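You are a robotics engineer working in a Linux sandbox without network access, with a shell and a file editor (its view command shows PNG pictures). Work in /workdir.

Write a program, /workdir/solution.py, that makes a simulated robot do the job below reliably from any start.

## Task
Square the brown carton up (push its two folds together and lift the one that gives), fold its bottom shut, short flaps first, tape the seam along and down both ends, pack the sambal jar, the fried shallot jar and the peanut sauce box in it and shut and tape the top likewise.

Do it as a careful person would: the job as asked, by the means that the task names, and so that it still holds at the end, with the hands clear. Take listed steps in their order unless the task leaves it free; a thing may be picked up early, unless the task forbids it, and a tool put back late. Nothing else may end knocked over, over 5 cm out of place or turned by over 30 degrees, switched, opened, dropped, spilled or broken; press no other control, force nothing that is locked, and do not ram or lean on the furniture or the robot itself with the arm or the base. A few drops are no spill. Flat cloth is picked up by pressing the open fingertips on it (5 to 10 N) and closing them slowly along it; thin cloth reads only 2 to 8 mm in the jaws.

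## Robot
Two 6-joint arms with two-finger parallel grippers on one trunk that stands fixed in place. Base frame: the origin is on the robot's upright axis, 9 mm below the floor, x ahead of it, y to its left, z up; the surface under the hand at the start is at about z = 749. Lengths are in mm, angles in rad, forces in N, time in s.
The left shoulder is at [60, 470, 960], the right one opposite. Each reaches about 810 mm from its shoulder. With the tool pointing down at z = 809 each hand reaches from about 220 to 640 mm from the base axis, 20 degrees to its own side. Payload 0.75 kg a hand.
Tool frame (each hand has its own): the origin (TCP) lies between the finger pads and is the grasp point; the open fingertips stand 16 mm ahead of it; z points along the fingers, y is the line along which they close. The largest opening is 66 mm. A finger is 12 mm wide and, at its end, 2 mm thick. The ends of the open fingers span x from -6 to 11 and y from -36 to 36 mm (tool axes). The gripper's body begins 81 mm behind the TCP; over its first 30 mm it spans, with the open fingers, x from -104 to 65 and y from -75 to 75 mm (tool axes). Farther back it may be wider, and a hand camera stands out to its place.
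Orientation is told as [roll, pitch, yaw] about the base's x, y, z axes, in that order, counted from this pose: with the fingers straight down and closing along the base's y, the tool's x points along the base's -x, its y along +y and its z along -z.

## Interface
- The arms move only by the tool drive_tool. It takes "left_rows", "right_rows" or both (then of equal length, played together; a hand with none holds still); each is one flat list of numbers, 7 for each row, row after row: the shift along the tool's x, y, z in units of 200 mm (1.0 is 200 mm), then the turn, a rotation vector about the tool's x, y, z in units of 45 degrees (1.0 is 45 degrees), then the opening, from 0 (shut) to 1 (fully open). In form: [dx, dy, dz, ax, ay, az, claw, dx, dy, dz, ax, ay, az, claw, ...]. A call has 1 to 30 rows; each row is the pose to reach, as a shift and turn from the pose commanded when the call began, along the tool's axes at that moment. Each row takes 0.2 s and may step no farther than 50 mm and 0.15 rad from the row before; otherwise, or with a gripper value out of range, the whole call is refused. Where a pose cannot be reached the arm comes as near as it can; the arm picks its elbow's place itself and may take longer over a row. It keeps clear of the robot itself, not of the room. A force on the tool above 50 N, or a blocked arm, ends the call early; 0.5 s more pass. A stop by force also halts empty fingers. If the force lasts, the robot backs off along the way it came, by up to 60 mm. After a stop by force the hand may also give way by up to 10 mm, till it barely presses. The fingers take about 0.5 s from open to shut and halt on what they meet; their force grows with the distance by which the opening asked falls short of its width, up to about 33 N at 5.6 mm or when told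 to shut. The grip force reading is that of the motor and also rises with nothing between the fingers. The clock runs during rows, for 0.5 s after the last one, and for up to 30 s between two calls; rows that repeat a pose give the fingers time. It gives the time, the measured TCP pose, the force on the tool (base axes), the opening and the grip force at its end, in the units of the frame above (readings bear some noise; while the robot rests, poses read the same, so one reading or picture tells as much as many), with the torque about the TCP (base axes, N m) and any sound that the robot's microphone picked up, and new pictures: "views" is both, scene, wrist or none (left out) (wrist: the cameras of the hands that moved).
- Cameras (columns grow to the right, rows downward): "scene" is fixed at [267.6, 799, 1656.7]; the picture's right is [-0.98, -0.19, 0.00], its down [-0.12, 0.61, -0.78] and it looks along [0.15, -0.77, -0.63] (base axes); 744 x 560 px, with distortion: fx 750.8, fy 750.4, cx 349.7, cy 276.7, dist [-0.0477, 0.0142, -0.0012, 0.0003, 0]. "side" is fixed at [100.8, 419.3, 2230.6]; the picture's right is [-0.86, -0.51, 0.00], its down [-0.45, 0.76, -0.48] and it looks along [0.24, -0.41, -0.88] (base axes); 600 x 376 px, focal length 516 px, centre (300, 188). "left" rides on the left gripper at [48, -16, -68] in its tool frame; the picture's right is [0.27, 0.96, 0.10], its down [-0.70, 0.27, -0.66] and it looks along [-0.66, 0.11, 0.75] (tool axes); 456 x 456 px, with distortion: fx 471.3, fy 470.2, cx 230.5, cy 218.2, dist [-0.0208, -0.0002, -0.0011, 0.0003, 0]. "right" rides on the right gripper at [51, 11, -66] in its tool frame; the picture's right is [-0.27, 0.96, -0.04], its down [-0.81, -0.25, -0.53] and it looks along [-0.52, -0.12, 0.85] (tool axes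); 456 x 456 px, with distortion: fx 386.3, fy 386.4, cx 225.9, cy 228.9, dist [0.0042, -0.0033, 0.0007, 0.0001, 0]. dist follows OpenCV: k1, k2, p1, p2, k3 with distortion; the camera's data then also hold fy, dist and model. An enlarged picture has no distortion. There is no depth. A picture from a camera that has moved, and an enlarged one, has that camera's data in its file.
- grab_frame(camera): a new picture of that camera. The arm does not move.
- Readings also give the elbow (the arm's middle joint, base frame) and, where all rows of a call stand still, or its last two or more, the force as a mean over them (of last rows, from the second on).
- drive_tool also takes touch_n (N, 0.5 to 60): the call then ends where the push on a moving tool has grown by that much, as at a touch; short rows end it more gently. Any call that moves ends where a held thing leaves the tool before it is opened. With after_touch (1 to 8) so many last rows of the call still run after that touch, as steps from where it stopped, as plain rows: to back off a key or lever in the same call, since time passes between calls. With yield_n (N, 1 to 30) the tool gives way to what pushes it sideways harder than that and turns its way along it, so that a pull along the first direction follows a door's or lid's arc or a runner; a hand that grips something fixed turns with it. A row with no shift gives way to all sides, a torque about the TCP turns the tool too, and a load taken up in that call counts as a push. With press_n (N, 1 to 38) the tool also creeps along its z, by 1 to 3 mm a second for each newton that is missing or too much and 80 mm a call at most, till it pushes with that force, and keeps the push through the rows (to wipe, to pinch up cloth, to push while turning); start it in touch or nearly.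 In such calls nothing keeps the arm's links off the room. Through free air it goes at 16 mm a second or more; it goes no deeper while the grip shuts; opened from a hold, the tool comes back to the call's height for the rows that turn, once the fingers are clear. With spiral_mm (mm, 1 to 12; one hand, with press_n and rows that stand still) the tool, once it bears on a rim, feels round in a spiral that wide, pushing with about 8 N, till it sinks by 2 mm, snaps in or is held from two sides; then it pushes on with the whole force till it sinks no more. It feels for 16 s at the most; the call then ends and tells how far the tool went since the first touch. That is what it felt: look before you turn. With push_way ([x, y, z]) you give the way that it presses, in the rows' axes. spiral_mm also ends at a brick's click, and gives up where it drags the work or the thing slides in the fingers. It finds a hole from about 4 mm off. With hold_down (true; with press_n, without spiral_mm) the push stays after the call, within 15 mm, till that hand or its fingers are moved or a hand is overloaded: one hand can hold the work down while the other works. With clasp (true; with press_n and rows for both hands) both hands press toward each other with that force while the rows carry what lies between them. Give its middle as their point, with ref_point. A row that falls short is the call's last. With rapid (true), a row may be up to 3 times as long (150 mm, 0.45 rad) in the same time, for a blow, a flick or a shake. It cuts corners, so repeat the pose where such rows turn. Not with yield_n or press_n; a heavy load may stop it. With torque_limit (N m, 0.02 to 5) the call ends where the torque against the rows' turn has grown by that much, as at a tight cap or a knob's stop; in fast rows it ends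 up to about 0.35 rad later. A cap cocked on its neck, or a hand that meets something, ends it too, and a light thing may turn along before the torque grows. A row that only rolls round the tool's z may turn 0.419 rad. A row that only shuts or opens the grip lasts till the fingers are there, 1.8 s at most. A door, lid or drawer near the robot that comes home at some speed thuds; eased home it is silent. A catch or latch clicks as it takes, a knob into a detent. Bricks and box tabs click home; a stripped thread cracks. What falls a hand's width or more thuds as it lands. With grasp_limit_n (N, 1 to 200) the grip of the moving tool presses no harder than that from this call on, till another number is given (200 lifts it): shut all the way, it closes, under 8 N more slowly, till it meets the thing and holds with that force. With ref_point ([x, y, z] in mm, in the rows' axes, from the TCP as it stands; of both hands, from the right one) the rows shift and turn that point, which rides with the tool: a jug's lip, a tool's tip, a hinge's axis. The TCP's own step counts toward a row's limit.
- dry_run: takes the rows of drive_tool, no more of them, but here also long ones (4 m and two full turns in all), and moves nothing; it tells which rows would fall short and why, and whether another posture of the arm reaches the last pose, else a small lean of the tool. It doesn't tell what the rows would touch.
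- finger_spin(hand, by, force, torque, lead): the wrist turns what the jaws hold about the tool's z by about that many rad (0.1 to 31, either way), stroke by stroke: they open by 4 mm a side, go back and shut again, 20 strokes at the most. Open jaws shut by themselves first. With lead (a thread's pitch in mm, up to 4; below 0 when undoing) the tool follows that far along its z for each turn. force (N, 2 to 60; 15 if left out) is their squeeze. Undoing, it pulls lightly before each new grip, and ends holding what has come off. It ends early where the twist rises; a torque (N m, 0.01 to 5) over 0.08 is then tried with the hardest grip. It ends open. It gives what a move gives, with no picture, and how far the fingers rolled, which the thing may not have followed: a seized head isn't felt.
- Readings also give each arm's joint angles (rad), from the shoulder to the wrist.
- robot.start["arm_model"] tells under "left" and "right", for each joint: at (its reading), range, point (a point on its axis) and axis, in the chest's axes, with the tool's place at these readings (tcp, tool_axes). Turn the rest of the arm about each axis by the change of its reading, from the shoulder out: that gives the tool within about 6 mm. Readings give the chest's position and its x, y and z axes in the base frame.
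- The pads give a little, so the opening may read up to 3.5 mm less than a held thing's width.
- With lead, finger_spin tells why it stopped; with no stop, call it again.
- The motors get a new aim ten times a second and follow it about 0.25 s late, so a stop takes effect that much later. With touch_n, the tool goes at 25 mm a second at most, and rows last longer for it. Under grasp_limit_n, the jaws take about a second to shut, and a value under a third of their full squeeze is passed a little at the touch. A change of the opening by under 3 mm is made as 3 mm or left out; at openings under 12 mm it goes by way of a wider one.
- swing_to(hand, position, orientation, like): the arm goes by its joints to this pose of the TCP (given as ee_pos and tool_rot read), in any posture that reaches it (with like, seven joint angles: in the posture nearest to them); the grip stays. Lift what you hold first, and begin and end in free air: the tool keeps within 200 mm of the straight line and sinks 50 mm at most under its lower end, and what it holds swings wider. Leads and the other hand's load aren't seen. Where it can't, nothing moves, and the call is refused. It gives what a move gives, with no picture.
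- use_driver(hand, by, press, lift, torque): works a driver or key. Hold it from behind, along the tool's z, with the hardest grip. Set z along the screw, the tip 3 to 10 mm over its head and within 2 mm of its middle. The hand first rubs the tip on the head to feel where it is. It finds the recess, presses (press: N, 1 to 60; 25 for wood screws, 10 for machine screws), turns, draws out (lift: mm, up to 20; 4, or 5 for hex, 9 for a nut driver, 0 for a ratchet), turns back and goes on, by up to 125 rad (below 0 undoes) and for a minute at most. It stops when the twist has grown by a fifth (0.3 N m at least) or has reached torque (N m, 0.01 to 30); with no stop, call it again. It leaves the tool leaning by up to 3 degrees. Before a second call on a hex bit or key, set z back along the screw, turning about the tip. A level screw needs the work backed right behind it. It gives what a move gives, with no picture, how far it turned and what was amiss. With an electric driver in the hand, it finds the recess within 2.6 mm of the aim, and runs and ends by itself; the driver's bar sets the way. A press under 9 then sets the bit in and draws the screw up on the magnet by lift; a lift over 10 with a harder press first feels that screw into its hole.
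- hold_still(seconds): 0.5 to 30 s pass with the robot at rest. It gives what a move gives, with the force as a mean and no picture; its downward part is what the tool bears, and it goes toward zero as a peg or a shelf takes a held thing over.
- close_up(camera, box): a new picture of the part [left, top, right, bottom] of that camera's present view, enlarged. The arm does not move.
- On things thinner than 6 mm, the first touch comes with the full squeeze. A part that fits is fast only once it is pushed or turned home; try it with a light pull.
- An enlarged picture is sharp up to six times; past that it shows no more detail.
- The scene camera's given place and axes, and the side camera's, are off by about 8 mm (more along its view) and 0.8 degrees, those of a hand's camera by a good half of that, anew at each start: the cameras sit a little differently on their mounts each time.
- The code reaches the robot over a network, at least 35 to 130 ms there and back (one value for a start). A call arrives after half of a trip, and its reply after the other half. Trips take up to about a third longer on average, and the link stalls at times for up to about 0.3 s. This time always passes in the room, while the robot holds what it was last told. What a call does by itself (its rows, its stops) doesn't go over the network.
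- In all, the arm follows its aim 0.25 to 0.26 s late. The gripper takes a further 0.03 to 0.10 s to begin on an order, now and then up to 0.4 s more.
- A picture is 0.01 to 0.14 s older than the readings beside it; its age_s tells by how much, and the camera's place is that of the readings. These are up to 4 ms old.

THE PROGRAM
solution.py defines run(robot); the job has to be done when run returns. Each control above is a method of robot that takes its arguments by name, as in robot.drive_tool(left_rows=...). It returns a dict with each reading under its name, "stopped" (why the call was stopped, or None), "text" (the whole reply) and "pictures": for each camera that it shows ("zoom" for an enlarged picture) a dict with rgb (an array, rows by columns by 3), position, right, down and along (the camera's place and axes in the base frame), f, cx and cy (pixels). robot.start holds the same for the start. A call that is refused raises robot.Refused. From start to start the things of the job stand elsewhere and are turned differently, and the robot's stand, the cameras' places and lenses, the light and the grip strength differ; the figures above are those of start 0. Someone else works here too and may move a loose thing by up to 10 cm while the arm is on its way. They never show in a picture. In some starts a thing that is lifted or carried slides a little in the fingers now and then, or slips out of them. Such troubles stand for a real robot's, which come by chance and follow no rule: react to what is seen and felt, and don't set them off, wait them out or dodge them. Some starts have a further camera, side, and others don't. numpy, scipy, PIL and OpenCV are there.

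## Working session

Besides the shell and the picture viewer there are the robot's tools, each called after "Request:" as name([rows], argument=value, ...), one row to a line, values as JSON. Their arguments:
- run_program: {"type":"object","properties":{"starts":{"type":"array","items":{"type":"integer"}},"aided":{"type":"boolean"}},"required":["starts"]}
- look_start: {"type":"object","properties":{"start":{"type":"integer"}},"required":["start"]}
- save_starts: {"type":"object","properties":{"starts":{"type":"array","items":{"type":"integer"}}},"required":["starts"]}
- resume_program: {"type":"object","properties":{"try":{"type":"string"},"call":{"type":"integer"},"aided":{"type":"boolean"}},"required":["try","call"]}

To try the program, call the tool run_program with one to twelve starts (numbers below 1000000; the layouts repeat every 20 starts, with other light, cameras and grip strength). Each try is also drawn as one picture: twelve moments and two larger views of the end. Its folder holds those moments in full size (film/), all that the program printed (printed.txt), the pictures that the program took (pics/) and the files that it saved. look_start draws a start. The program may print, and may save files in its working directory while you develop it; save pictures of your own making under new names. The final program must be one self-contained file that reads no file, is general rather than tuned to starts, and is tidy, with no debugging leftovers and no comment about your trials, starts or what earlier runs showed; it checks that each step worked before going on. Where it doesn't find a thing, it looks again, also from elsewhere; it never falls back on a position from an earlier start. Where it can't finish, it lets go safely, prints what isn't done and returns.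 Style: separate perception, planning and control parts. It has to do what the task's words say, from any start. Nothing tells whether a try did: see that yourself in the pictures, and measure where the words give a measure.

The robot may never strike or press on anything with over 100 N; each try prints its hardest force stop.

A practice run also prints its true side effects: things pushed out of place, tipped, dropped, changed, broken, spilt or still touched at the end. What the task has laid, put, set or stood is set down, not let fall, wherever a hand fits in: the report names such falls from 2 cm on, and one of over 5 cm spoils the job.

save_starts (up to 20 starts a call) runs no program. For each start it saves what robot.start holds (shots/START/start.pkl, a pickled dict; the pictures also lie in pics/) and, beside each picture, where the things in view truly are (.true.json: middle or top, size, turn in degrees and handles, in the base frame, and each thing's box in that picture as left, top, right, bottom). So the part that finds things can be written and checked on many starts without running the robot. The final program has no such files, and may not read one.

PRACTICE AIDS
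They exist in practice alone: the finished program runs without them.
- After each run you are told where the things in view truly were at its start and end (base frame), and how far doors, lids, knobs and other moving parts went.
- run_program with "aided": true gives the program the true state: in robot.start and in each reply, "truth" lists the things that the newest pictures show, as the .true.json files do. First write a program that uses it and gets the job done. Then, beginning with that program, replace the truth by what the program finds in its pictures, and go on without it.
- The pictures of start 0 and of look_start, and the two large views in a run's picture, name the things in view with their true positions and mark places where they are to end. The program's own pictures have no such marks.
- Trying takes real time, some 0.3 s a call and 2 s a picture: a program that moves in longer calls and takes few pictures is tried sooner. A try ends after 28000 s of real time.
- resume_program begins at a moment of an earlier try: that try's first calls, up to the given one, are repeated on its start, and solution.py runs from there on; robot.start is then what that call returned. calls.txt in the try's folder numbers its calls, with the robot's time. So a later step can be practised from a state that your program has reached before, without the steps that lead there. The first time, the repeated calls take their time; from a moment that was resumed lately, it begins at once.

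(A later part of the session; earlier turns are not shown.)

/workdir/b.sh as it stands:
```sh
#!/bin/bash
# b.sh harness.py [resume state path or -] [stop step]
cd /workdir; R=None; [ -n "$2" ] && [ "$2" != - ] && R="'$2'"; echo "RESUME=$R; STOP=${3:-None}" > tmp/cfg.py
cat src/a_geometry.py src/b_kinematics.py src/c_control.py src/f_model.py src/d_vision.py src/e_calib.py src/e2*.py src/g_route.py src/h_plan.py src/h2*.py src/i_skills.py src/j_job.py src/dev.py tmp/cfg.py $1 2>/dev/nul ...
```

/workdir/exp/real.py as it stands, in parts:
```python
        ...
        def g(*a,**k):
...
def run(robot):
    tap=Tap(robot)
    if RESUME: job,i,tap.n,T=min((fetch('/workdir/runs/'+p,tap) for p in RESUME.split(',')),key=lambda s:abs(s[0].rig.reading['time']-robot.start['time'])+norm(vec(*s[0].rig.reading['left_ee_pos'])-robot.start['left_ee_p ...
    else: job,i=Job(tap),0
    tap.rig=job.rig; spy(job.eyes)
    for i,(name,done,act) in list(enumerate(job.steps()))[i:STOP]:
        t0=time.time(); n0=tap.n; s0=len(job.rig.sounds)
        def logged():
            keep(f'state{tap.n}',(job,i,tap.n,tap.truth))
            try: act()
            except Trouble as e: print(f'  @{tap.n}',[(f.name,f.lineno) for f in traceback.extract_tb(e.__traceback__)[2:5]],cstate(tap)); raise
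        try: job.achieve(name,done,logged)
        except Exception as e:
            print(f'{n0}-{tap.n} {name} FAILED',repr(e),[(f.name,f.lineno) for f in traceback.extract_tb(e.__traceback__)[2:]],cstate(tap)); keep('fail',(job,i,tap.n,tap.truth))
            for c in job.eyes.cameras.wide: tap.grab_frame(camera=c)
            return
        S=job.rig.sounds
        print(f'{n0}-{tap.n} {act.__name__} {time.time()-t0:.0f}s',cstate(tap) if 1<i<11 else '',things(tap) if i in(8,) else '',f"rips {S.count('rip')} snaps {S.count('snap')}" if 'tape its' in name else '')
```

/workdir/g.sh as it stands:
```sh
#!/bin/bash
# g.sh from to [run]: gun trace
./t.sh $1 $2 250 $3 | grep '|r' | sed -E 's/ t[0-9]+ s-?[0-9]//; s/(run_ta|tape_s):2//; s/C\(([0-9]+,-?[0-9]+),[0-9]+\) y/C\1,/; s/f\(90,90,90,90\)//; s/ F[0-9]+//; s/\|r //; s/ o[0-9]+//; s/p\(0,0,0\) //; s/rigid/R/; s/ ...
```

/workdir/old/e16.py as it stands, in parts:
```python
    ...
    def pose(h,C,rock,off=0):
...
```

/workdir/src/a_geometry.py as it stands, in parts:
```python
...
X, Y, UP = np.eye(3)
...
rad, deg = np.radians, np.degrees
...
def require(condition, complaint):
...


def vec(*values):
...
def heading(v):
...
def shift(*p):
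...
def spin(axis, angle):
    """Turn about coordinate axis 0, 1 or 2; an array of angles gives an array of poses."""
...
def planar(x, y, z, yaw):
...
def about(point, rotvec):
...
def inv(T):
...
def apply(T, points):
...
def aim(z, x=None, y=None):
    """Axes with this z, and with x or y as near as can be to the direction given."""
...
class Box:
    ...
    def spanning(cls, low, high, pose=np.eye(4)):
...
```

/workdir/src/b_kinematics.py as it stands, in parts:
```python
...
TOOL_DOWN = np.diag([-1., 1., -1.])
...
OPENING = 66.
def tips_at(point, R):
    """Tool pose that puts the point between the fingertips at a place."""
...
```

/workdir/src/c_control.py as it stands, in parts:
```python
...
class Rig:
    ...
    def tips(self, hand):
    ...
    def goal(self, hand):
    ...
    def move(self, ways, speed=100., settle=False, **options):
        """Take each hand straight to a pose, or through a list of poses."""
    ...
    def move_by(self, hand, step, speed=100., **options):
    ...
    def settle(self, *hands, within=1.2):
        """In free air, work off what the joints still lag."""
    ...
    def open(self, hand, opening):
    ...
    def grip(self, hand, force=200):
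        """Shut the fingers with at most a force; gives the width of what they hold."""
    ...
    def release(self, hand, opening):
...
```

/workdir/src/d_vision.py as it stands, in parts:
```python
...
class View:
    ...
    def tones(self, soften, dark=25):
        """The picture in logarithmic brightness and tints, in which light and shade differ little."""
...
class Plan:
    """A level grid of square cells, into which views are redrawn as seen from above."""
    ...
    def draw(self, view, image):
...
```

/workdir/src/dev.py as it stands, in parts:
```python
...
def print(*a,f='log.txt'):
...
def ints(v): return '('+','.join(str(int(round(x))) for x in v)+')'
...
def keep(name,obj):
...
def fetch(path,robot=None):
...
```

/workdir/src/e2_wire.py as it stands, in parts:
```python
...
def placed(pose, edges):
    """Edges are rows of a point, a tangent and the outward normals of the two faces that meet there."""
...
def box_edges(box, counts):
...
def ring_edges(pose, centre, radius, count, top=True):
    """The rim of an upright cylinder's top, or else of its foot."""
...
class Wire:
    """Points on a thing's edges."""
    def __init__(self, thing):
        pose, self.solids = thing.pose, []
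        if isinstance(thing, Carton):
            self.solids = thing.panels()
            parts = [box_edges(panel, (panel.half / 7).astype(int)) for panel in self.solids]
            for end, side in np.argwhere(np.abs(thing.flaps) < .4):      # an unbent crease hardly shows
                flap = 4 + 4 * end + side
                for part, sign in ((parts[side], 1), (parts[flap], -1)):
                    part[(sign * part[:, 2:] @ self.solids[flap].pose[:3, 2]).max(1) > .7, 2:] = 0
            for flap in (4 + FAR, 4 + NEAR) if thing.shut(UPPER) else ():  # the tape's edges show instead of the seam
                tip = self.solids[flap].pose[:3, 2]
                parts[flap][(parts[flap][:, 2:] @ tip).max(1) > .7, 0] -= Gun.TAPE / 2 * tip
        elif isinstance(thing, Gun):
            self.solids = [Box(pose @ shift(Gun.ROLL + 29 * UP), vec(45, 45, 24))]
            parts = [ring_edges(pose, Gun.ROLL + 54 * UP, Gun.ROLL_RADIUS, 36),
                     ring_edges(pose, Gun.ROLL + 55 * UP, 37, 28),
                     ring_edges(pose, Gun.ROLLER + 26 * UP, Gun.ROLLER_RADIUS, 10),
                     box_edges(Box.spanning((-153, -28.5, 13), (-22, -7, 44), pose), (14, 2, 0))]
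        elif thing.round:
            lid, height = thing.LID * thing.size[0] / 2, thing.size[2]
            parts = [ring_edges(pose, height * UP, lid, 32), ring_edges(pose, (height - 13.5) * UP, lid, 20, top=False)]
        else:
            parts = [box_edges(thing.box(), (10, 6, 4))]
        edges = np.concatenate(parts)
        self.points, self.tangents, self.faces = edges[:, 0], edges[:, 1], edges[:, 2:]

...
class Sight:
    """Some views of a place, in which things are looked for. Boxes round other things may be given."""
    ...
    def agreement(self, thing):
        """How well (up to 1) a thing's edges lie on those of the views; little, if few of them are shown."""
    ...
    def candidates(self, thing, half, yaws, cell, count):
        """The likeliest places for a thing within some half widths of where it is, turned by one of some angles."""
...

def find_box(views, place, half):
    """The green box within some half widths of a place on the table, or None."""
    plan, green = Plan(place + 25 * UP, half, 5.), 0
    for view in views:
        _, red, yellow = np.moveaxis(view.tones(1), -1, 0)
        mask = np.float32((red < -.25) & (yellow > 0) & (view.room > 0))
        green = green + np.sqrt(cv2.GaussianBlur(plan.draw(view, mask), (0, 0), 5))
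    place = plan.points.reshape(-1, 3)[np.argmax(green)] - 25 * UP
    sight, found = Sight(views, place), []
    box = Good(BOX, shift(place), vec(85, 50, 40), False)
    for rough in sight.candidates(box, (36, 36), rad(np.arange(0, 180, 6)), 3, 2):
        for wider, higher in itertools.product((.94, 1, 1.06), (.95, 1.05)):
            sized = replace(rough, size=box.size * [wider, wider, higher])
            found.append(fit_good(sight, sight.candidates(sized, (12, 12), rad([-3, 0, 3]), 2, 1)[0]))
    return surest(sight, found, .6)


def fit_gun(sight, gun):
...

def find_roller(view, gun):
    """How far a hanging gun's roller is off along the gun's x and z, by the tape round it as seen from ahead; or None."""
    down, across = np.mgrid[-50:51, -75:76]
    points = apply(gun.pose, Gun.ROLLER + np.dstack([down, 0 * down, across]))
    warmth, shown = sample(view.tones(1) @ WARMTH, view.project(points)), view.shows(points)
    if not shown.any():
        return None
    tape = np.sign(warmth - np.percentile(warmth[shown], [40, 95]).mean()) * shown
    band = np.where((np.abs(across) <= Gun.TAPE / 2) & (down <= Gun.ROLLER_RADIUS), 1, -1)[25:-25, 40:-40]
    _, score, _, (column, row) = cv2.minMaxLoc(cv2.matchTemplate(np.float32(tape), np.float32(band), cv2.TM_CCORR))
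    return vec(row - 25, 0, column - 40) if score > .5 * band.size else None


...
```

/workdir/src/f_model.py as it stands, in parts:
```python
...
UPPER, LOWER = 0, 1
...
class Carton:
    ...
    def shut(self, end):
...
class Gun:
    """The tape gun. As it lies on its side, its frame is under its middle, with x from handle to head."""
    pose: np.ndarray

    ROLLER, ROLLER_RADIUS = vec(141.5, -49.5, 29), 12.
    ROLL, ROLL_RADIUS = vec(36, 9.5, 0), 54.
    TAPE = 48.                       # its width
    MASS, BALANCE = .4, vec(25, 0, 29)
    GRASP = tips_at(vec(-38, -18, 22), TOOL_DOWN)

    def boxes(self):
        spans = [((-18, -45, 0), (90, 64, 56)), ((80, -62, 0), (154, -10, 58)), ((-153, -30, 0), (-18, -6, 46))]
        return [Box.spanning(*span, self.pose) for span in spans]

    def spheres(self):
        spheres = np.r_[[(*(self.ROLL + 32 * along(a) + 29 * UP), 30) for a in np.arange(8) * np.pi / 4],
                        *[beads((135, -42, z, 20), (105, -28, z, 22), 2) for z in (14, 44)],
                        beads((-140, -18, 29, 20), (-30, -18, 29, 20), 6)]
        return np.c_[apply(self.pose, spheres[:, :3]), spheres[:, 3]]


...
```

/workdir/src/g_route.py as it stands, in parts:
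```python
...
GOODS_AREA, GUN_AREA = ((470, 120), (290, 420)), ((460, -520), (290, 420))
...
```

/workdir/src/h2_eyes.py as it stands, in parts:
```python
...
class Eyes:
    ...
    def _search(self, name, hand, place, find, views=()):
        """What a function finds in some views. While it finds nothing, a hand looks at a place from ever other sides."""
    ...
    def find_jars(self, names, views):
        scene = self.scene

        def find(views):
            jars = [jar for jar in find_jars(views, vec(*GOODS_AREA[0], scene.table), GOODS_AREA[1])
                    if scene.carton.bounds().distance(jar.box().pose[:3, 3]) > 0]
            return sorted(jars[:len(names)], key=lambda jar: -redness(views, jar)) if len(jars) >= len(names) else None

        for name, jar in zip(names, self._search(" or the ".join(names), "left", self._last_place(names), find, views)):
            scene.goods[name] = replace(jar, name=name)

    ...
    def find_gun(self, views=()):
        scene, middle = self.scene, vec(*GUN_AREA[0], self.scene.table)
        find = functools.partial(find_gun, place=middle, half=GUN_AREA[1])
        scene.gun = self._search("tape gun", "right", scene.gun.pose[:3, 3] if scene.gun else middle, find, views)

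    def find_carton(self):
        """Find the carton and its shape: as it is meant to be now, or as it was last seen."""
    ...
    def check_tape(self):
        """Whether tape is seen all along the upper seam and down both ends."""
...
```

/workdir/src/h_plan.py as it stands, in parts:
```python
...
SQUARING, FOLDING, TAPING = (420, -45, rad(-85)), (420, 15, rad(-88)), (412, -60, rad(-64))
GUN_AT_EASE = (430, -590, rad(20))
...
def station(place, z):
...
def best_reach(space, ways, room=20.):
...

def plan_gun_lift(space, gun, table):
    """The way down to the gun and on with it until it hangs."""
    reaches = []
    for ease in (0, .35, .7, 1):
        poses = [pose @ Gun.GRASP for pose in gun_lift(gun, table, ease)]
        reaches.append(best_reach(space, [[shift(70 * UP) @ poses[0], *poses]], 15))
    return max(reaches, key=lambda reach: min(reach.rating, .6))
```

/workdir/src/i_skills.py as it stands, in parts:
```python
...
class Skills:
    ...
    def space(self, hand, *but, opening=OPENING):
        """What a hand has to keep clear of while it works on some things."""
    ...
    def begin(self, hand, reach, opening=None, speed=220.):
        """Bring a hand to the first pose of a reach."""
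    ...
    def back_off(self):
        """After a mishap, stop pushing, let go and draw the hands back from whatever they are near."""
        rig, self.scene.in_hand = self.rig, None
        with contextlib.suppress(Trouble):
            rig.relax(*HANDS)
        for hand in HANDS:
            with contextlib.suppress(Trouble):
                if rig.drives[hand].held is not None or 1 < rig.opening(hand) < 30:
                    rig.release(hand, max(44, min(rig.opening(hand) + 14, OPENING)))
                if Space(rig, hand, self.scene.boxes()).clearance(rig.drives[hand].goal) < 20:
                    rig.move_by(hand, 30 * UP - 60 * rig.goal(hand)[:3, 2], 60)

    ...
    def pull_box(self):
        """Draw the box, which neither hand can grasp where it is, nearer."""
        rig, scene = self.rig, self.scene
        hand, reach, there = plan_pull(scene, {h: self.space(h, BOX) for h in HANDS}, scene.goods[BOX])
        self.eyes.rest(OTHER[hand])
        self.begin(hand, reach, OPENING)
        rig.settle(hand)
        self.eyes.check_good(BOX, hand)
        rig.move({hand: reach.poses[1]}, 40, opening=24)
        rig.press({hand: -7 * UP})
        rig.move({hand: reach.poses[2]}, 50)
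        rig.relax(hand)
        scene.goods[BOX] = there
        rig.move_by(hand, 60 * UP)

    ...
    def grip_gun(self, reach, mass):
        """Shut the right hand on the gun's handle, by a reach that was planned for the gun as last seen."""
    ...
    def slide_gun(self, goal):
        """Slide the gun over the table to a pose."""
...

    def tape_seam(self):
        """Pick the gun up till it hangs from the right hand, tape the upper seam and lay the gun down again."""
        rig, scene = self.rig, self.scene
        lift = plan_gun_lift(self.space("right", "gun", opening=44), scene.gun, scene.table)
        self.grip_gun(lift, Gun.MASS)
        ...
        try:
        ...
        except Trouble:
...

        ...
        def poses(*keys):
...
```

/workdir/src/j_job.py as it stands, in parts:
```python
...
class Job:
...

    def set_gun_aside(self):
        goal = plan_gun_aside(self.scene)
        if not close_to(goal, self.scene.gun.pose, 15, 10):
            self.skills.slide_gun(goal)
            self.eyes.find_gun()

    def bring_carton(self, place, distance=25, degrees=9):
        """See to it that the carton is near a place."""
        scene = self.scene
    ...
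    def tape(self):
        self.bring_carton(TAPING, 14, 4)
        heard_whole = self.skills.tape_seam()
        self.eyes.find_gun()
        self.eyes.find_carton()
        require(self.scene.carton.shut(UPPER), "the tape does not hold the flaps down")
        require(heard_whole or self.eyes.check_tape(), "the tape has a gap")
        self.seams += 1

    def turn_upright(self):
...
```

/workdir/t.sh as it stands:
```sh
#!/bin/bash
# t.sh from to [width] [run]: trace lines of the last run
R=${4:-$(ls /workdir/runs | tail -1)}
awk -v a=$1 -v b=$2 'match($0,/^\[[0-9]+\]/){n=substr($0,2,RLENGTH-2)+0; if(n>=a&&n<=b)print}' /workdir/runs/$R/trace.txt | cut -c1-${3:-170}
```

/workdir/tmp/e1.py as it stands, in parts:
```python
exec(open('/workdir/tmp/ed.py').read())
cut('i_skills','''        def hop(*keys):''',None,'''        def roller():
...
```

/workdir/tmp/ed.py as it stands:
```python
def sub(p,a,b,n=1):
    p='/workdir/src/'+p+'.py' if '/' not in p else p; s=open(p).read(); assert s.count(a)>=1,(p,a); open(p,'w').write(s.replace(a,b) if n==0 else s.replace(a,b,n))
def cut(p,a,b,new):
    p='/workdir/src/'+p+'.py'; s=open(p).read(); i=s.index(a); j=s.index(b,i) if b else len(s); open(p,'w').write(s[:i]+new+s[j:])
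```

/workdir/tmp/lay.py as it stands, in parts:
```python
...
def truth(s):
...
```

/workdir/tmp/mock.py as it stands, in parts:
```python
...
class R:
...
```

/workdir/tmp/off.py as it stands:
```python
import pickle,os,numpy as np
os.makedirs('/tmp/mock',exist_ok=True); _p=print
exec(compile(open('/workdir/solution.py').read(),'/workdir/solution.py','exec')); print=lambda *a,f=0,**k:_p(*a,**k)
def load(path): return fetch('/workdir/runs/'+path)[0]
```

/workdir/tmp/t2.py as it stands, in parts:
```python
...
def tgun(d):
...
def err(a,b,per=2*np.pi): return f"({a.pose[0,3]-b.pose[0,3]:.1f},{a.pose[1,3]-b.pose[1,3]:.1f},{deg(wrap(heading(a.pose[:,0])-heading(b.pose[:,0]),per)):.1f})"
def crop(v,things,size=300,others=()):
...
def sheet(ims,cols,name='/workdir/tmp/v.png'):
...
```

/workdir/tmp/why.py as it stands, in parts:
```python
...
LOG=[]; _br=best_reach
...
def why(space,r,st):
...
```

View /workdir/tmp/v.png

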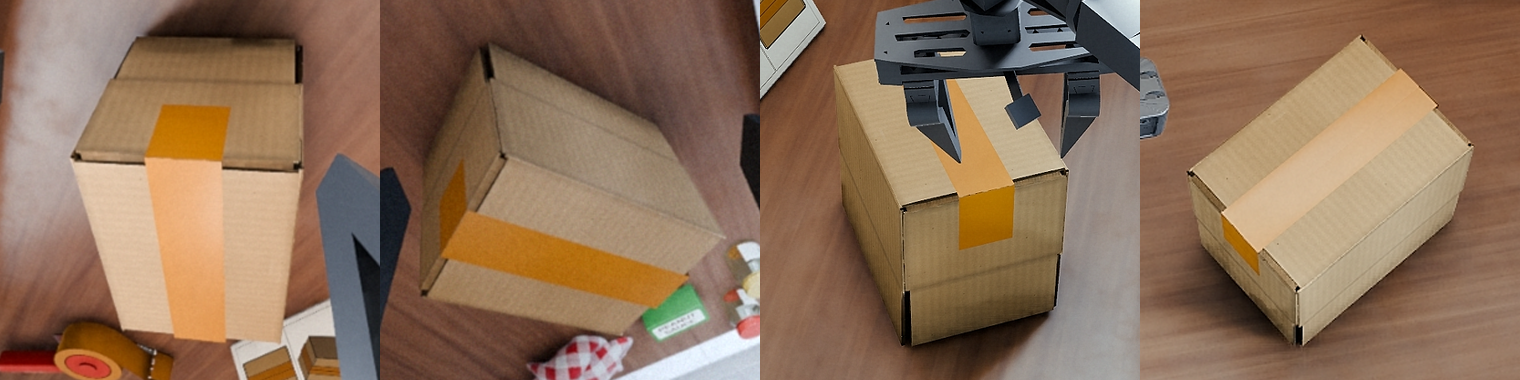

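```bash
cd /workdir && ls runs/062_start28/*.pkl | tail -12; grep -n "" runs/062_start28/log.txt | tail -8 | cut -c1-250; ./g.sh 383 392 062_start28
```

```text
runs/062_start28/see403_box.pkl
runs/062_start28/see407_gun.pkl
runs/062_start28/see411_gun.pkl
runs/062_start28/see415_gun.pkl
runs/062_start28/see419_gun.pkl
runs/062_start28/state0.pkl
runs/062_start28/state126.pkl
runs/062_start28/state164.pkl
runs/062_start28/state218.pkl
runs/062_start28/state243.pkl
runs/062_start28/state296.pkl
runs/062_start28/state62.pkl
5:62-164 set_goods_aside 209s   
6:164-218 square_up 123s C(424,-38,822) y-85 t90 s-2 f(0,0,0,0)  
7:218-243 turn_bottom_up 55s C(416,19,867) y-87 t0 s2 f(0,0,0,0)  
8:243-296 fold 132s C(418,22,867) y-88 t0 s2 f(88,52,88,52)  
9:  !! 388 ['stopped in row 28 (right hand): the held thing left the tool; the commanded pose is now the measured one']
10:  @388 [('tape_seam', 2494), ('travel', 1602), ('traverse', 486)] C(410,-56,867) y-63 t0 s0 f(90,90,90,90)
11:Trying to tape its bottom: stopped in row 28 (right hand): the held thing left the tool; the commanded pose is now the measured one
12:296-419 tape its bottom FAILED Trouble('the tape gun is not to be seen') [('review', 2132), ('find_gun', 2113), ('_search', 2029), ('require', 28)] C(410,-56,867) y-63 t0 s0 f(90,90,90,90)
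[383] 561 C410,-57,-63  e(3,-2,0) p(2,-4,0) tw2 R(-105,2,10) T(-119,3,0) tw(-5,1) snap
[384] 564 C410,-57,-63  e(7,-4,-4) tw2 R(-113,2,8) T(-128,5,-2) tw(-5,2) 
[385] 565 C410,-57,-63  e(0,0,-2) tw2 R(-136,0,132) T(-150,0,125) tw(-4,1) 
[388] 494 C410,-56,-63  e(-1,-1,2) tw-0 R(472,-141,-6) T(479,-55,28) tw(-82,-9) 
[389] back_o:2201 C410,-56,-63  |l e(0,0,0) e(0,0,3) p(0,0,0) o0 tw-0 R(474,-140,-2) T(478,-55,28) tw(-81,-9) 
[390] back_o:2205 C410,-56,-63  e(0,0,3) 
[391] back_o:2205 C410,-56,-63  e(0,0,3) 
```

```bash
cd /workdir; cat > tmp/g1.py <<'EOF'
exec(open('/workdir/tmp/t2.py').read())
ims=[]
for n in (407,411):
    d=fetch(f'/workdir/runs/062_start28/see{n}_gun.pkl'); t=d['truth']['red tape gun']; print(t,[v.camera for v in d['views']],d['off'][:3,3],d['scene'].table)
    Wire.seen=lambda s,*a:np.zeros(len(s.points),bool)
    ims+=[crop(v,[tgun(d)],380) for v in d['views']]
sheet(ims[:4],4)
EOF
python3 tmp/g1.py; sed -n 1,125p src/d_vision.py
```

```text
{'name': 'red tape gun', 'centre': [473.0, -553.0, 797.0], 'size': [307.0, 125.0, 58.0], 'yaw': 20.0, 'tilt': 90, 'foot_top_z': [684.0, 911.0], 'handles': [[385.0, -586.0, 780.0]], 'n': 407} ['right', 'scene', 'side'] [ 1.8 -2.5 -1. ] 746.9692555522302
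{'name': 'red tape gun', 'centre': [473.0, -553.0, 797.0], 'size': [307.0, 125.0, 58.0], 'yaw': 20.0, 'tilt': 90, 'foot_top_z': [684.0, 911.0], 'handles': [[385.0, -586.0, 780.0]], 'n': 411} ['right', 'scene', 'side'] [ 1.8 -2.5 -1. ] 746.9692555522302

# ======================================================================================
# Perception: pictures, edges and model fitting
# ======================================================================================

COLOUR_AXES = np.array([[.33, .33, .33], [1.2, -1.2, 0], [.6, .6, -1.2]], np.float32)
WARMTH = np.float32([0, .5, 1])              # red against blue, from those axes


def camera_pose(picture):
    U, _, V = np.linalg.svd(np.c_[picture["right"], picture["down"], picture["along"]])
    return frame(U @ V, picture["position"])


def sample(image, pixels, mode=cv2.INTER_LINEAR):
    """An image's values at pixels given in an array of any shape; zero outside it."""
    flat = np.asarray(pixels, np.float32).reshape(-1, 2)
    grid = np.resize(flat, (len(flat) // 1024 + 1, 1024, 2))
    values = cv2.remap(image, grid, None, mode).reshape((-1,) + image.shape[2:])
    return values[:len(flat)].reshape(np.shape(pixels)[:-1] + image.shape[2:])


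def edge_directions(colour, shown, blur):
    """Directions across an image's edges, as vectors of the doubled angle with a length of up to one."""
    turned = ((cv2.Sobel(colour, -1, 1, 0) + 1j * cv2.Sobel(colour, -1, 0, 1)) ** 2).sum(2) / 16
    size = np.abs(turned) + 1e-9
    turned = turned / size * np.clip((np.sqrt(size) - .02) / .08, 0, 1) * cv2.erode(shown.astype(np.uint8), np.ones((3, 3)))
    return cv2.GaussianBlur(np.dstack([turned.real, turned.imag]).astype(np.float32), (0, 0), blur)


class View:
    """A picture with its camera's lens and pose, and a mask of what the robot leaves clear."""

    def __init__(self, picture, camera, joints=None):
        self.camera, self.joints = camera, joints
        self.rgb = np.ascontiguousarray(picture["rgb"])
        self.focal = vec(picture["f"], picture.get("fy", picture["f"]))
        self.centre = vec(picture["cx"], picture["cy"]) - .5
        self.dist = np.array(picture.get("dist", np.zeros(5)), float)
        self.told = self.pose = camera_pose(picture)
        self.colour = cv2.GaussianBlur(self.rgb.astype(np.float32) @ COLOUR_AXES.T, (0, 0), .6)
        self.set_clear(np.ones(self.rgb.shape[:2], np.uint8))

    def set_clear(self, clear):
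        self.room = cv2.distanceTransform(np.pad(clear, 1), cv2.DIST_L2, 3)[1:-1, 1:-1].copy()

    @property
    def eye(self):
        return self.pose[:3, 3]

    def depth(self, points):
        return (points - self.eye) @ self.pose[:3, 2]

    def pixel_size(self, points):
        return np.maximum(self.depth(points), 1) / self.focal[0]

    def project(self, points):
        d = (points - self.eye) @ self.pose[:3, :3]
        x, y = np.moveaxis(d[..., :2] / np.maximum(d[..., 2:], 1), -1, 0)
        k1, k2, p1, p2, _ = self.dist
        r = x * x + y * y
        near, grow = r < 1, 1 + k1 * np.minimum(r, 1) + k2 * np.minimum(r, 1) ** 2
        return self.centre + self.focal * np.stack([x * grow + near * (2 * p1 * x * y + p2 * (r + 2 * x * x)),
                                                    y * grow + near * (2 * p2 * x * y + p1 * (r + 2 * y * y))], -1)

    def rays(self, pixels):
        flat = (np.reshape(pixels, (-1, 1, 2)) - self.centre) / self.focal
        flat = cv2.undistortPoints(flat, np.eye(3), self.dist).reshape(-1, 2)
        return unit(np.c_[flat, np.ones(len(flat))] @ self.pose[:3, :3].T).reshape(np.shape(pixels)[:-1] + (3,))

    def on_level(self, pixels, z):
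        rays = self.rays(pixels)
        return self.eye + rays * (z - self.eye[2]) / np.minimum(rays[..., 2:], -1e-3)

    def shows(self, points, margin=2.):
        return (sample(self.room, self.project(points)) > margin) & (self.depth(points) > 20)

    def outline(self, points, tangents):
        """Pixels of edge points, and unit normals of the edges there."""
        pixels = self.project(points)
        return pixels, unit(self.project(points + tangents) - pixels)[..., ::-1] * [1, -1]

    def tones(self, soften, dark=25):
        """The picture in logarithmic brightness and tints, in which light and shade differ little."""
        return cv2.GaussianBlur(np.log(self.rgb.astype(np.float32) + dark) @ COLOUR_AXES.T, (0, 0), soften)

    def cover(self, mask, centres, radii):
        """Blank in a mask the hull of some spheres."""
        front = self.depth(centres) > 12
        if front.any():
            ring = np.array([self.pose[:3, :3] @ along(a) for a in np.arange(8) * np.pi / 4])
            pixels = self.project(centres[front, None] + radii[front, None, None] * ring).reshape(-1, 2)
            cv2.fillConvexPoly(mask, cv2.convexHull(np.clip(pixels, -8000, 8000).astype(np.int32)), 0)


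class Cameras:
    """Takes pictures and gives them their calibrated poses."""

    def __init__(self, rig, start):
        self.rig = rig
        pictures = start["pictures"]
        self.wide = {name: View(pictures[name], name) for name in ("scene", "side") if name in pictures}
        self.fix = {name: np.zeros(6) for name in self.wide}
        self.lens = {h: View(pictures[h], h) for h in HANDS}
        self.on_tool = {h: inv(rig.arms[h].read_pose(start)) @ self.lens[h].told for h in HANDS}

    def mount(self, hand):
        told, error = self.on_tool[hand], self.rig.arms[hand].mount
        return frame(error[:3, :3] @ told[:3, :3], told[:3, 3] + error[:3, 3])

    def place(self, view):
        """Set a view's pose by the calibration as it stands."""
        if view.camera in HANDS:
            view.pose = self.rig.arms[view.camera].tool(view.joints) @ self.mount(view.camera)
        else:
            view.pose = view.told @ nudge(self.fix[view.camera])
        return view

    def _view(self, picture, camera):
        view = View(picture, camera)
        if camera in HANDS:
            view.joints = self.rig.arms[camera].ideal_joints(view.told @ inv(self.on_tool[camera]),
                                                             self.rig.joints(camera))
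        return self.mask_robot(self.place(view))
```

View /workdir/tmp/v.png

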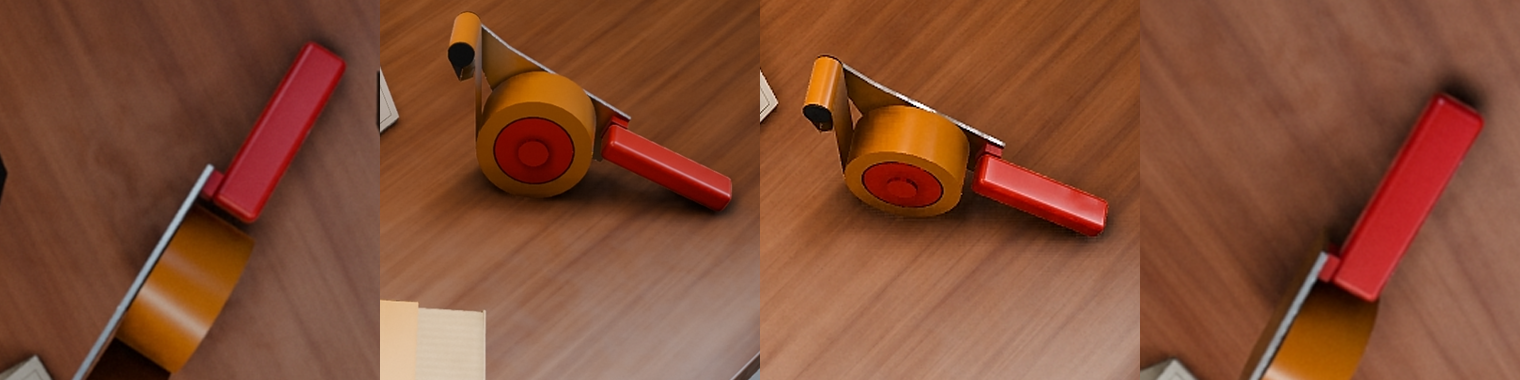

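```bash
cd /workdir && sed -n 125,247p src/d_vision.py; grep -n "^def \|^class " src/a_geometry.py | cut -d: -f2 | tr '\n' ' '
```

```text
    def mask_robot(self, view):
        clear = np.ones(view.rgb.shape[:2], np.uint8)
        for hand, arm in self.rig.arms.items():
            frames = arm.links(self.rig.joints(hand))
            parts = arm.parts(self.rig.opening(hand))
            for link, spheres in parts[-2:] if hand == view.camera else parts:
                view.cover(clear, apply(frames[link], spheres[:, :3]), spheres[:, 3] + 3)
        view.set_clear(clear)
        return view

    def take(self, camera):
        return self._view(self.rig.robot.grab_frame(camera=camera)["pictures"][camera], camera)

    def enlarge(self, camera, point, radius):
        """An enlarged picture of a fixed camera round a point."""
        wide = self.place(self.wide[camera])
        size = vec(*wide.rgb.shape[1::-1])
        half = size / size[1] * np.clip(radius / wide.pixel_size(point), size[1] / 12, size[1] / 2)
        middle = np.clip(wide.project(point), half, size - half)
        box = [int(v) for v in (*(middle - half), *(middle + half))]
        return self._view(self.rig.robot.close_up(camera=camera, box=box)["pictures"]["zoom"], camera)


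def solve(residuals, start, scale, softness, mean=None, rounds=2, trust=.5):
    """Robust least squares with a prior (mean, scale) on the unknowns; gives them and their spread."""
    mean = start if mean is None else mean
    z, eye = (start - mean) / scale, np.eye(len(start))
    for _ in range(rounds):
        r = residuals(mean + z * scale)
        J = np.array([(residuals(mean + (z + 1e-3 * e) * scale) - r) / 1e-3 for e in eye]).T
        step = 0 * z
        for _ in range(12):
            weight = trust / (1 + ((r + J @ step) / softness) ** 2)
            H = J.T @ (J * weight[:, None]) + eye
            step = np.linalg.solve(H, -J.T @ (weight * r) - z)
        z = z + step
    residuals(mean + z * scale)
    return mean + z * scale, np.sqrt(np.diag(np.linalg.inv(H))) * scale


class Edges:
    """The picture's edges that lie nearest to a model's edge points, within a reach (pixels).

    With innermost, the first strong edge from the model's inside outward is taken instead.
    """

    def __init__(self, view, points, tangents, reach, visible=True, innermost=False, weakest=2.5):
        self.view = view
        pixels, normals = view.outline(points, tangents)
        self.shown = view.shows(points, reach + 1) & visible
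        pixels, normals = pixels[self.shown], normals[self.shown]
        offsets = np.arange(-reach - 1, reach + 1.01, .5)
        across = pixels[:, None] + offsets[:, None] * normals[:, None]
        profile = np.mean([sample(view.colour, across + t * normals[:, None, ::-1] * [1, -1], cv2.INTER_CUBIC)
                           for t in (-3, -1.5, 0, 1.5, 3)], 0)
        slope = norm(profile[:, 2:] - profile[:, :-2])
        before, here, after, offsets = slope[:, :-2], slope[:, 1:-1], slope[:, 2:], offsets[2:-2]
        floor = np.maximum(weakest, (.4 if innermost else .15) * here.max(1, keepdims=True))
        peak = (here >= before) & (here > after) & (here > floor)
        best = (peak if innermost else peak * np.sqrt(here) * np.exp(-2 * (offsets / reach) ** 2)).argmax(1)
        a, b, c = (v[np.arange(len(best)), best] for v in (before, here, after))
        offset = offsets[best] + .25 * (a - c) / np.minimum(a - 2 * b + c, -1e-6)
        found = peak.any(1)
        self.index = np.flatnonzero(self.shown)[found]
        self.normals = normals[found]
        self.pixels = (pixels + normals * offset[:, None])[found]

    def misses(self, points):
        return ((self.view.project(points[self.index]) - self.pixels) * self.normals).sum(1)

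    def hits(self, points, within=1.):
        return int((np.abs(self.misses(points)) < within).sum())


class Plan:
    """A level grid of square cells, into which views are redrawn as seen from above."""

    def __init__(self, middle, half, cell):
        self.cell = cell
        xs, ys = (np.arange(-h, h, cell) for h in half)
        self.points = np.stack(np.broadcast_arrays(xs[None], ys[:, None], 0.), -1) + middle

    def draw(self, view, image):
        return sample(image, view.project(self.points))

    def edge_field(self, view, blur):
        soften = np.clip(.4 * self.cell / view.pixel_size(self.points.mean((0, 1))), .5, 4)
        return edge_directions(self.draw(view, view.tones(soften)), view.shows(self.points), blur / self.cell)

    def match(self, image, pattern, yaws, scales=(1.,)):
        """Best (score, pose, scale) of a pattern: a function of yaw that gives points and their weights."""
        best = (-np.inf, None, None)
        for yaw, scale in itertools.product(yaws, scales):
            points, weights = pattern(yaw)
            cells = np.round(points[:, :2] * scale / self.cell).astype(int)
            half = np.abs(cells).max(0)
            kernel = np.zeros((2 * half[1] + 1, 2 * half[0] + 1, image.shape[2]), np.float32)
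            np.add.at(kernel, (cells[:, 1] + half[1], cells[:, 0] + half[0]), weights)
            score = sum(cv2.filter2D(image[..., c], -1, kernel[..., c], borderType=cv2.BORDER_CONSTANT)
                        for c in range(image.shape[2]))
            row, column = np.unravel_index(score.argmax(), score.shape)
            if score[row, column] / len(points) > best[0]:
                best = (score[row, column] / len(points), planar(*self.points[row, column], yaw), scale)
        return best


def segments(lines, spacing):
    """Points and tangents along straight lines."""
    points, tangents = [], []
    for a, b in np.asarray(lines, float):
        count = max(1, int(norm(b - a) / spacing))
        points.append(a + (b - a) * ((np.arange(count) + .5) / count)[:, None])
        tangents.append(np.tile(unit(b - a), (count, 1)))
    return np.concatenate(points), np.concatenate(tangents)


def edge_pattern(points, tangents):
    def pattern(yaw):
        doubled = 2 * (np.arctan2(tangents[:, 1], tangents[:, 0]) + yaw + np.pi / 2)
        return apply(spin(2, yaw), points), np.c_[np.cos(doubled), np.sin(doubled)]
    return pattern

class Trouble(Exception) def require(condition, complaint) def vec(*values) def norm(v) def unit(v) def wrap(angle, period=2 * np.pi) def heading(v) def along(yaw) def level(v) def expm(rotvec) def logm(R) def frame(R=np.eye(3), p=(0, 0, 0)) def shift(*p) def spin(axis, angle) def planar(x, y, z, yaw) def nudge(v) def about(point, rotvec) def inv(T) def apply(T, points) def gap(A, B) def close_to(A, B, distance, degrees) def blend(A, B, t) def aim(z, x=None, y=None) def lean(toward, angle) class Box def beads(a, b, count) 
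```

```bash
cd /workdir && grep -A1 "held thing left" runs/*/log.txt | grep -v "Trying\|^--" | cut -c1-210
```

```text
runs/054_start14/log.txt:  !! 67 ['stopped in row 6 (left hand): the held thing left the tool; the commanded pose is now the measured one']
runs/054_start14/log.txt:59-67 set_goods_aside FAILED Stopped('stopped in row 6 (left hand): the held thing left the tool; the commanded pose is now the measured one') [('set_goods_aside', 1826), ('carry', 1516
runs/054_start9/log.txt:  !! 62 ['stopped in row 6 (left hand): the held thing left the tool; the commanded pose is now the measured one']
runs/054_start9/log.txt:56-62 set_goods_aside FAILED Stopped('stopped in row 6 (left hand): the held thing left the tool; the commanded pose is now the measured one') [('set_goods_aside', 1826), ('carry', 1516)
runs/055_start9/log.txt:  !! 84 ['stopped in row 6 (left hand): the held thing left the tool; the commanded pose is now the measured one']
runs/055_start9/log.txt-  @84 [('carry', 2083), ('move', 528), ('play', 511)] C(458,-267,814) y-107 t90 s88 f(0,0,0,0)
runs/055_start9/log.txt-  @127 [('carry', 2073), ('require', 28)] C(458,-267,814) y-107 t90 s88 f(0,0,0,0)
runs/056_start5/log.txt:  !! 372 ['stopped in row 5 (right hand): the held thing left the tool; the commanded pose is now the measured one']
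runs/056_start5/log.txt-  @372 [('bring_nearer', 2538), ('carry', 2145), ('move', 528)] C(361,-191,806) y-95 t90 s88 f(0,0,0,0)
runs/056_start5/log.txt-  @440 [('carry', 2135), ('require', 28)] C(361,-191,806) y-95 t90 s88 f(0,0,0,0)
runs/062_start28/log.txt:  !! 388 ['stopped in row 28 (right hand): the held thing left the tool; the commanded pose is now the measured one']
runs/062_start28/log.txt-  @388 [('tape_seam', 2494), ('travel', 1602), ('traverse', 486)] C(410,-56,867) y-63 t0 s0 f(90,90,90,90)
runs/062_start28/log.txt-296-419 tape its bottom FAILED Trouble('the tape gun is not to be seen') [('review', 2132), ('find_gun', 2113), ('_search', 2029), ('require', 28)] C(410,-56,867) y-63 t0 s0 f(90,90,90,
```

```bash
cd /workdir && cat > tmp/e.py <<'EOF'
exec(open('/workdir/tmp/ed.py').read())
sub('f_model','''    """The tape gun. As it lies on its side, its frame is under its middle, with x from handle to head."""
    pose: np.ndarray
''','''    """The tape gun. As it lies on its plate, its frame is under its middle, with x from handle to head.

    After a fall it may rest rolled about that x by some quarter turns.
    """
    pose: np.ndarray
    quarters: int = 0
''')
sub('f_model','''    GRASP = tips_at(vec(-38, -18, 22), TOOL_DOWN)
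''','''    GRASP = tips_at(vec(-38, -18, 22), TOOL_DOWN)
    HANDLE = Box.spanning((-153, -28.5, 13), (-22, -7, 44))
    RESTS = [(0, 0), (21.5, 49.5), (0, 58), (6.4, 45.3)]       # its pitch in degrees and its frame's height

    @classmethod
    def resting(cls, base, quarters):
        """The gun over a level frame on the table."""
        pitch, height = cls.RESTS[quarters]
        return cls(base @ shift(height * UP) @ spin(1, -rad(pitch)) @ spin(0, -quarters * np.pi / 2), quarters)
''')
sub('e2_wire','''            self.solids = [Box(pose @ shift(Gun.ROLL + 29 * UP), vec(45, 45, 24))]
            parts = [ring_edges(pose, Gun.ROLL + 54 * UP, Gun.ROLL_RADIUS, 36),''','''            self.solids = [Box(pose @ shift(Gun.ROLL + 29 * UP), vec(45, 45, 23))]
            parts = [ring_edges(pose, Gun.ROLL + 54 * UP, Gun.ROLL_RADIUS, 36),
                     ring_edges(pose @ shift(Gun.ROLL + 5 * UP) @ spin(1, np.pi), 0, Gun.ROLL_RADIUS, 36)[2:17],''')
sub('e2_wire','box_edges(Box.spanning((-153, -28.5, 13), (-22, -7, 44), pose), (14, 2, 0))]','placed(pose, box_edges(Gun.HANDLE, (14, 2, 2)))]')
sub('e2_wire','''def find_box(views, place, half):
    """The green box within some half widths of a place on the table, or None."""
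    plan, green = Plan(place + 25 * UP, half, 5.), 0
    for view in views:
        _, red, yellow = np.moveaxis(view.tones(1), -1, 0)
        mask = np.float32((red < -.25) & (yellow > 0) & (view.room > 0))
        green = green + np.sqrt(cv2.GaussianBlur(plan.draw(view, mask), (0, 0), 5))
    place = plan.points.reshape(-1, 3)[np.argmax(green)] - 25 * UP
''','''def find_colour(views, place, half, matches):
    """Where within some half widths of a place on the table the views show most of a colour, given as a test of tints."""
    plan, amount = Plan(place + 25 * UP, half, 5.), 0
    for view in views:
        _, red, yellow = np.moveaxis(view.tones(1), -1, 0)
        mask = np.float32(matches(red, yellow) & (view.room > 0))
        amount = amount + np.sqrt(cv2.GaussianBlur(plan.draw(view, mask), (0, 0), 5))
    return plan.points.reshape(-1, 3)[np.argmax(amount)] - 25 * UP


def find_box(views, place, half):
    """The green box within some half widths of a place on the table, or None."""
    place = find_colour(views, place, half, lambda red, yellow: (red < -.25) & (yellow > 0))
''')
sub('e2_wire','''def find_roller(view, gun):''','''def find_fallen_gun(views, place, half):
    """The tape gun however it rests, found by its red handle within some half widths of a place on the table, or None."""
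    place = find_colour(views, place, half, lambda red, yellow: red > .4 + np.maximum(yellow, .4))
    sight, found = Sight(views, place), []
    for quarters in range(4):
        for rough in sight.candidates(Gun.resting(shift(place), quarters), (140, 140), rad(np.arange(0, 360, 4)), 4, 2):
            found.append(fit_gun(sight, sight.candidates(rough, (9, 9), rad([-2, 0, 2]), 2, 1)[0]))
    return surest(sight, found, .5)


def find_roller(view, gun):''')
sub('h2_eyes','''        scene, middle = self.scene, vec(*GUN_AREA[0], self.scene.table)
        find = functools.partial(find_gun, place=middle, half=GUN_AREA[1])
        scene.gun = self._search("tape gun", "right", scene.gun.pose[:3, 3] if scene.gun else middle, find, views)
''','''        scene = self.scene
        place = vec(*(scene.gun.pose[:2, 3] if scene.gun else GUN_AREA[0]), scene.table)

        def find(views):
            return find_gun(views, place, GUN_AREA[1]) or find_fallen_gun(views, place, (250, 250))

        scene.gun = self._search("tape gun", "right", place, find, views)
''')
sub('h_plan','''def plan_gun_lift(''','''def plan_gun_roll(space, gun, table):
    """The way down to a fallen gun's handle and on with it, rolling it on its edge till it tips a quarter turn toward its plate."""
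    edge, turns = {1: ((64, 6), (58, 45)), 2: ((64, 54), (82, 76)), 3: ((-62, 3), (-55, -42))}[gun.quarters]
    edge, down = vec(Gun.ROLL[0], *edge), spin(0, gun.quarters * np.pi / 2)[:3, :3] @ -UP
    pivot = planar(*apply(gun.pose, edge)[:2], table, heading(gun.pose[:, 0]))
    ways = []
    for turn, x in itertools.product(rad(turns), (-X, X)):
        grasp = tips_at(vec(-62, -18, 29) + 8 * down, aim(down, x=x))
        rolled = [pivot @ spin(0, t * turn - gun.quarters * np.pi / 2) @ shift(-edge) @ grasp for t in (.3, .65, 1)]
        ways.append([gun.pose @ grasp @ shift(-70 * UP), gun.pose @ grasp, *rolled, shift(10 * UP) @ rolled[-1] @ shift(-70 * UP)])
    return best_reach(space, ways, 6)


def plan_gun_lift(''')
sub('i_skills','''    def tape_seam(self):''','''    def roll_gun(self):
        """Tip the fallen gun a quarter turn toward lying as it should."""
        rig, scene = self.rig, self.scene
        reach = plan_gun_roll(self.space("right", "gun", opening=44), scene.gun, scene.table)
        self.begin("right", reach, OPENING)
        rig.settle("right")
        rig.move({"right": reach.poses[1]}, 50)
        require(15 < rig.grip("right") < 38, "the fingers missed the gun's handle")
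        rig.move({"right": reach.poses[2:-1]}, 60)
        rig.release("right", 58)
        rig.move({"right": reach.poses[-1]}, 40)

    def tape_seam(self):''')
sub('i_skills','''        rig, self.scene.in_hand = self.rig, None
''','''        rig, scene = self.rig, self.scene
        if scene.in_hand == "gun":
            scene.gun = Gun(planar(*rig.tips("right")[:2], scene.table, heading(scene.gun.pose[:, 0])))
        scene.in_hand = None
''')
sub('j_job','''    def set_gun_aside(self):
''','''    def set_gun_aside(self):
        """See to it that the gun lies on its plate, out of the work zone."""
        for _ in range(3):
            if self.scene.gun.quarters:
                self.skills.roll_gun()
                self.eyes.find_gun()
        require(not self.scene.gun.quarters, "the tape gun does not lie as it should")
''')
sub('j_job','''        self.bring_carton(TAPING, 14, 4)
        heard_whole = self.skills.tape_seam()
        self.eyes.find_gun()
        self.eyes.find_carton()
        require(self.scene.carton.shut(UPPER), "the tape does not hold the flaps down")
        require(heard_whole or self.eyes.check_tape(), "the tape has a gap")
        self.seams += 1
''','''        """Tape the upper seam, unless an attempt that was cut short has done so."""
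        if not (self.scene.carton.shut(UPPER) and self.eyes.check_tape()):
            self.bring_carton(TAPING, 14, 4)
            heard_whole = self.skills.tape_seam()
            self.eyes.find_gun()
            self.eyes.find_carton()
            require(self.scene.carton.shut(UPPER), "the tape does not hold the flaps down")
            require(heard_whole or self.eyes.check_tape(), "the tape has a gap")
        self.seams += 1
''')
EOF
python3 tmp/e.py; ./b.sh exp/real.py; cat > tmp/g2.py <<'EOF'
exec(open('/workdir/tmp/t2.py').read())
ims=[]; _s=surest
def surest(sight,things,enough):
    print('   ',[(t.quarters,round(float(sight.agreement(t)),2)) for t in things]); return _s(sight,things,enough)
for p in sys.argv[1:]:
  for f in sorted(glob.glob(f'/workdir/runs/{p}_gun.pkl')):
    d=fetch(f); t=d['truth']['red tape gun']; t0=time.time(); place=vec(*d['scene'].gun.pose[:2,3],d['scene'].table); V=d['views']
    a=find_gun(V,place,GUN_AREA[1]); g=find_fallen_gun(V,place,(250,250))
    print(f[14:],t['tilt'],a and err(a,tgun(d)),g and (g.quarters,ints(apply(g.pose,29*UP)-apply(d['off'],t['centre'])),ints(apply(g.pose,(-93,-18.5,29))-apply(d['off'],t['handles'][0]))),round(time.time()-t0))
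    ims+=[crop(v,[g or tgun(d)],330) for v in V[:2]]
sheet(ims[:8],4)
EOF
python3 tmp/g2.py '062_start28/see41[15]' '064_start34/see*' '063_start25/see*'
```

```text
    [(0, 0.37)]
    [(0, 0.39), (0, 0.35), (1, 0.83), (1, 0.45), (2, 0.42), (2, 0.38), (3, 0.53), (3, 0.44)]
062_start28/see411_gun.pkl 90 None (1, '(0,0,0)', '(0,0,1)') 19
    [(0, 0.41)]
    [(0, 0.44), (0, 0.41), (1, 0.91), (1, 0.48), (2, 0.54), (2, 0.51), (3, 0.52), (3, 0.58)]
062_start28/see415_gun.pkl 90 None (1, '(0,0,0)', '(1,0,1)') 16
    [(0, 0.9)]
    [(0, 0.9), (0, 0.59), (1, 0.31), (1, 0.25), (2, 0.55), (2, 0.54), (3, 0.29), (3, 0.35)]
064_start34/see374_gun.pkl 0 (1.1,0.2,-0.5) (0, '(1,0,0)', '(2,0,0)') 17
    [(0, 0.89)]
    [(0, 0.89), (0, 0.56), (1, 0.26), (1, 0.25), (2, 0.56), (2, 0.36), (3, 0.26), (3, 0.24)]
063_start25/see397_gun.pkl 0 (1.1,-0.0,-0.8) (0, '(1,0,0)', '(2,-1,0)') 16
```

```bash
cd /workdir && python3 -c "
exec(open('/workdir/tmp/ed.py').read())
sub('e2_wire','    return surest(sight, found, .5)\n\n\ndef find_roller','    return surest(sight, found, .6)\n\n\ndef find_roller')"
python3 - <<'EOF'
s=open('/workdir/exp/real.py').read()
head=s[:s.index('    for i,(name,done,act) in')]
open('/workdir/exp/drop.py','w').write(head+'''    rig,sk,sc,ey=job.rig,job.skills,job.scene,job.eyes
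    for roll,h,turn in ((130,25,0),(90,165,115),(90,170,60)):
        try:
            lift=plan_gun_lift(sk.space("right","gun",opening=44),sc.gun,sc.table); sk.grip_gun(lift,Gun.MASS); rig.move({"right":lift.poses[2:-1]},90)
            spot=lift.poses[2]@inv(Gun.GRASP)
            if turn: rig.move({'right':lift.poses[-1]},90)
            else: roll,h=112,55
            rig.move({'right':shift(h*UP)@spot@about(Gun.ROLL+54*Y,-rad(roll)*X)@about(Gun.GRASP[:3,3],rad(turn)*UP)@Gun.GRASP},90)
            rig.release('right',66); rig.move_by('right',-70*rig.goal('right')[:3,2]+10*UP)
        except Trouble as e: print('drop',e)
        try:
            sk.back_off(); ey.find_gun()
            for _ in range(3):
                print(tap.n,(roll,h,turn),sc.gun.quarters,ints(sc.gun.pose[:3,3]),round(deg(heading(sc.gun.pose[:,0]))),tap.truth['red tape gun']); keep(f'state{tap.n}',(job,i,tap.n,tap.truth))
                if not sc.gun.quarters: break
                sk.roll_gun(); ey.find_gun()
            sk.slide_gun(station(GUN_AT_EASE,sc.table)); ey.find_gun()
        except Trouble as e: print(tap.n,'recover',e,tap.truth['red tape gun']); keep('fail',(job,i,tap.n,tap.truth)); return
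''')
EOF
./b.sh exp/drop.py 062_start25/state292.pkl; cat > tmp/g3.py <<'EOF'
import sys; sys.argv=sys.argv[:1]; exec(open('/workdir/tmp/why.py').read())
rs=np.random.default_rng(0); j=fetch('/workdir/runs/062_start25/state292.pkl',R())[0]
for k in range(10):
    p=vec(400,-560,30)+rs.uniform(-1,1,3)*(80,80,50); o=[]
    for q in (1,2,3):
        g=Gun.resting(planar(p[0],p[1],j.scene.table,rad(p[2])),q); o.append(plan_gun_roll(j.skills.space('right','gun',opening=44),g,j.scene.table).rating)
        if k==0: why(*LOG[-1])
    print(ints(p),np.round(o,2).tolist())
EOF
python3 tmp/g3.py
```

```text
['<module>', 'plan_gun_roll'] right no posture (341,-543,848) (350,-699,846)
['<module>', 'plan_gun_roll'] right -10.86 leeway 0.26 clear -65 at 14/15 sphere (270,-905,895) 30.0 tool (0,0,-200) box (550,-1435,1500) (1450,565,1500) -65
['<module>', 'plan_gun_roll'] right 0.99 leeway 0.30 clear 12 at 3/13 sphere (347,-630,746) 2.0 tool (4,-23,14) box (825,-150,366) (675,1050,366) 12
(422,-597,-16) [-inf, -10.86, 0.99]
(323,-510,71) [1.0, -inf, -inf]
(417,-523,34) [0.99, -inf, 1.0]
(470,-509,-20) [0.49, 1.0, 1.0]
(457,-635,53) [-inf, -inf, -inf]
(348,-502,34) [0.86, -inf, 0.75]
(368,-572,-17) [-inf, -6.21, 0.6]
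(340,-533,45) [1.0, -inf, 0.14]
(418,-579,80) [-inf, -inf, -inf]
(477,-530,45) [-inf, -inf, 0.71]
```

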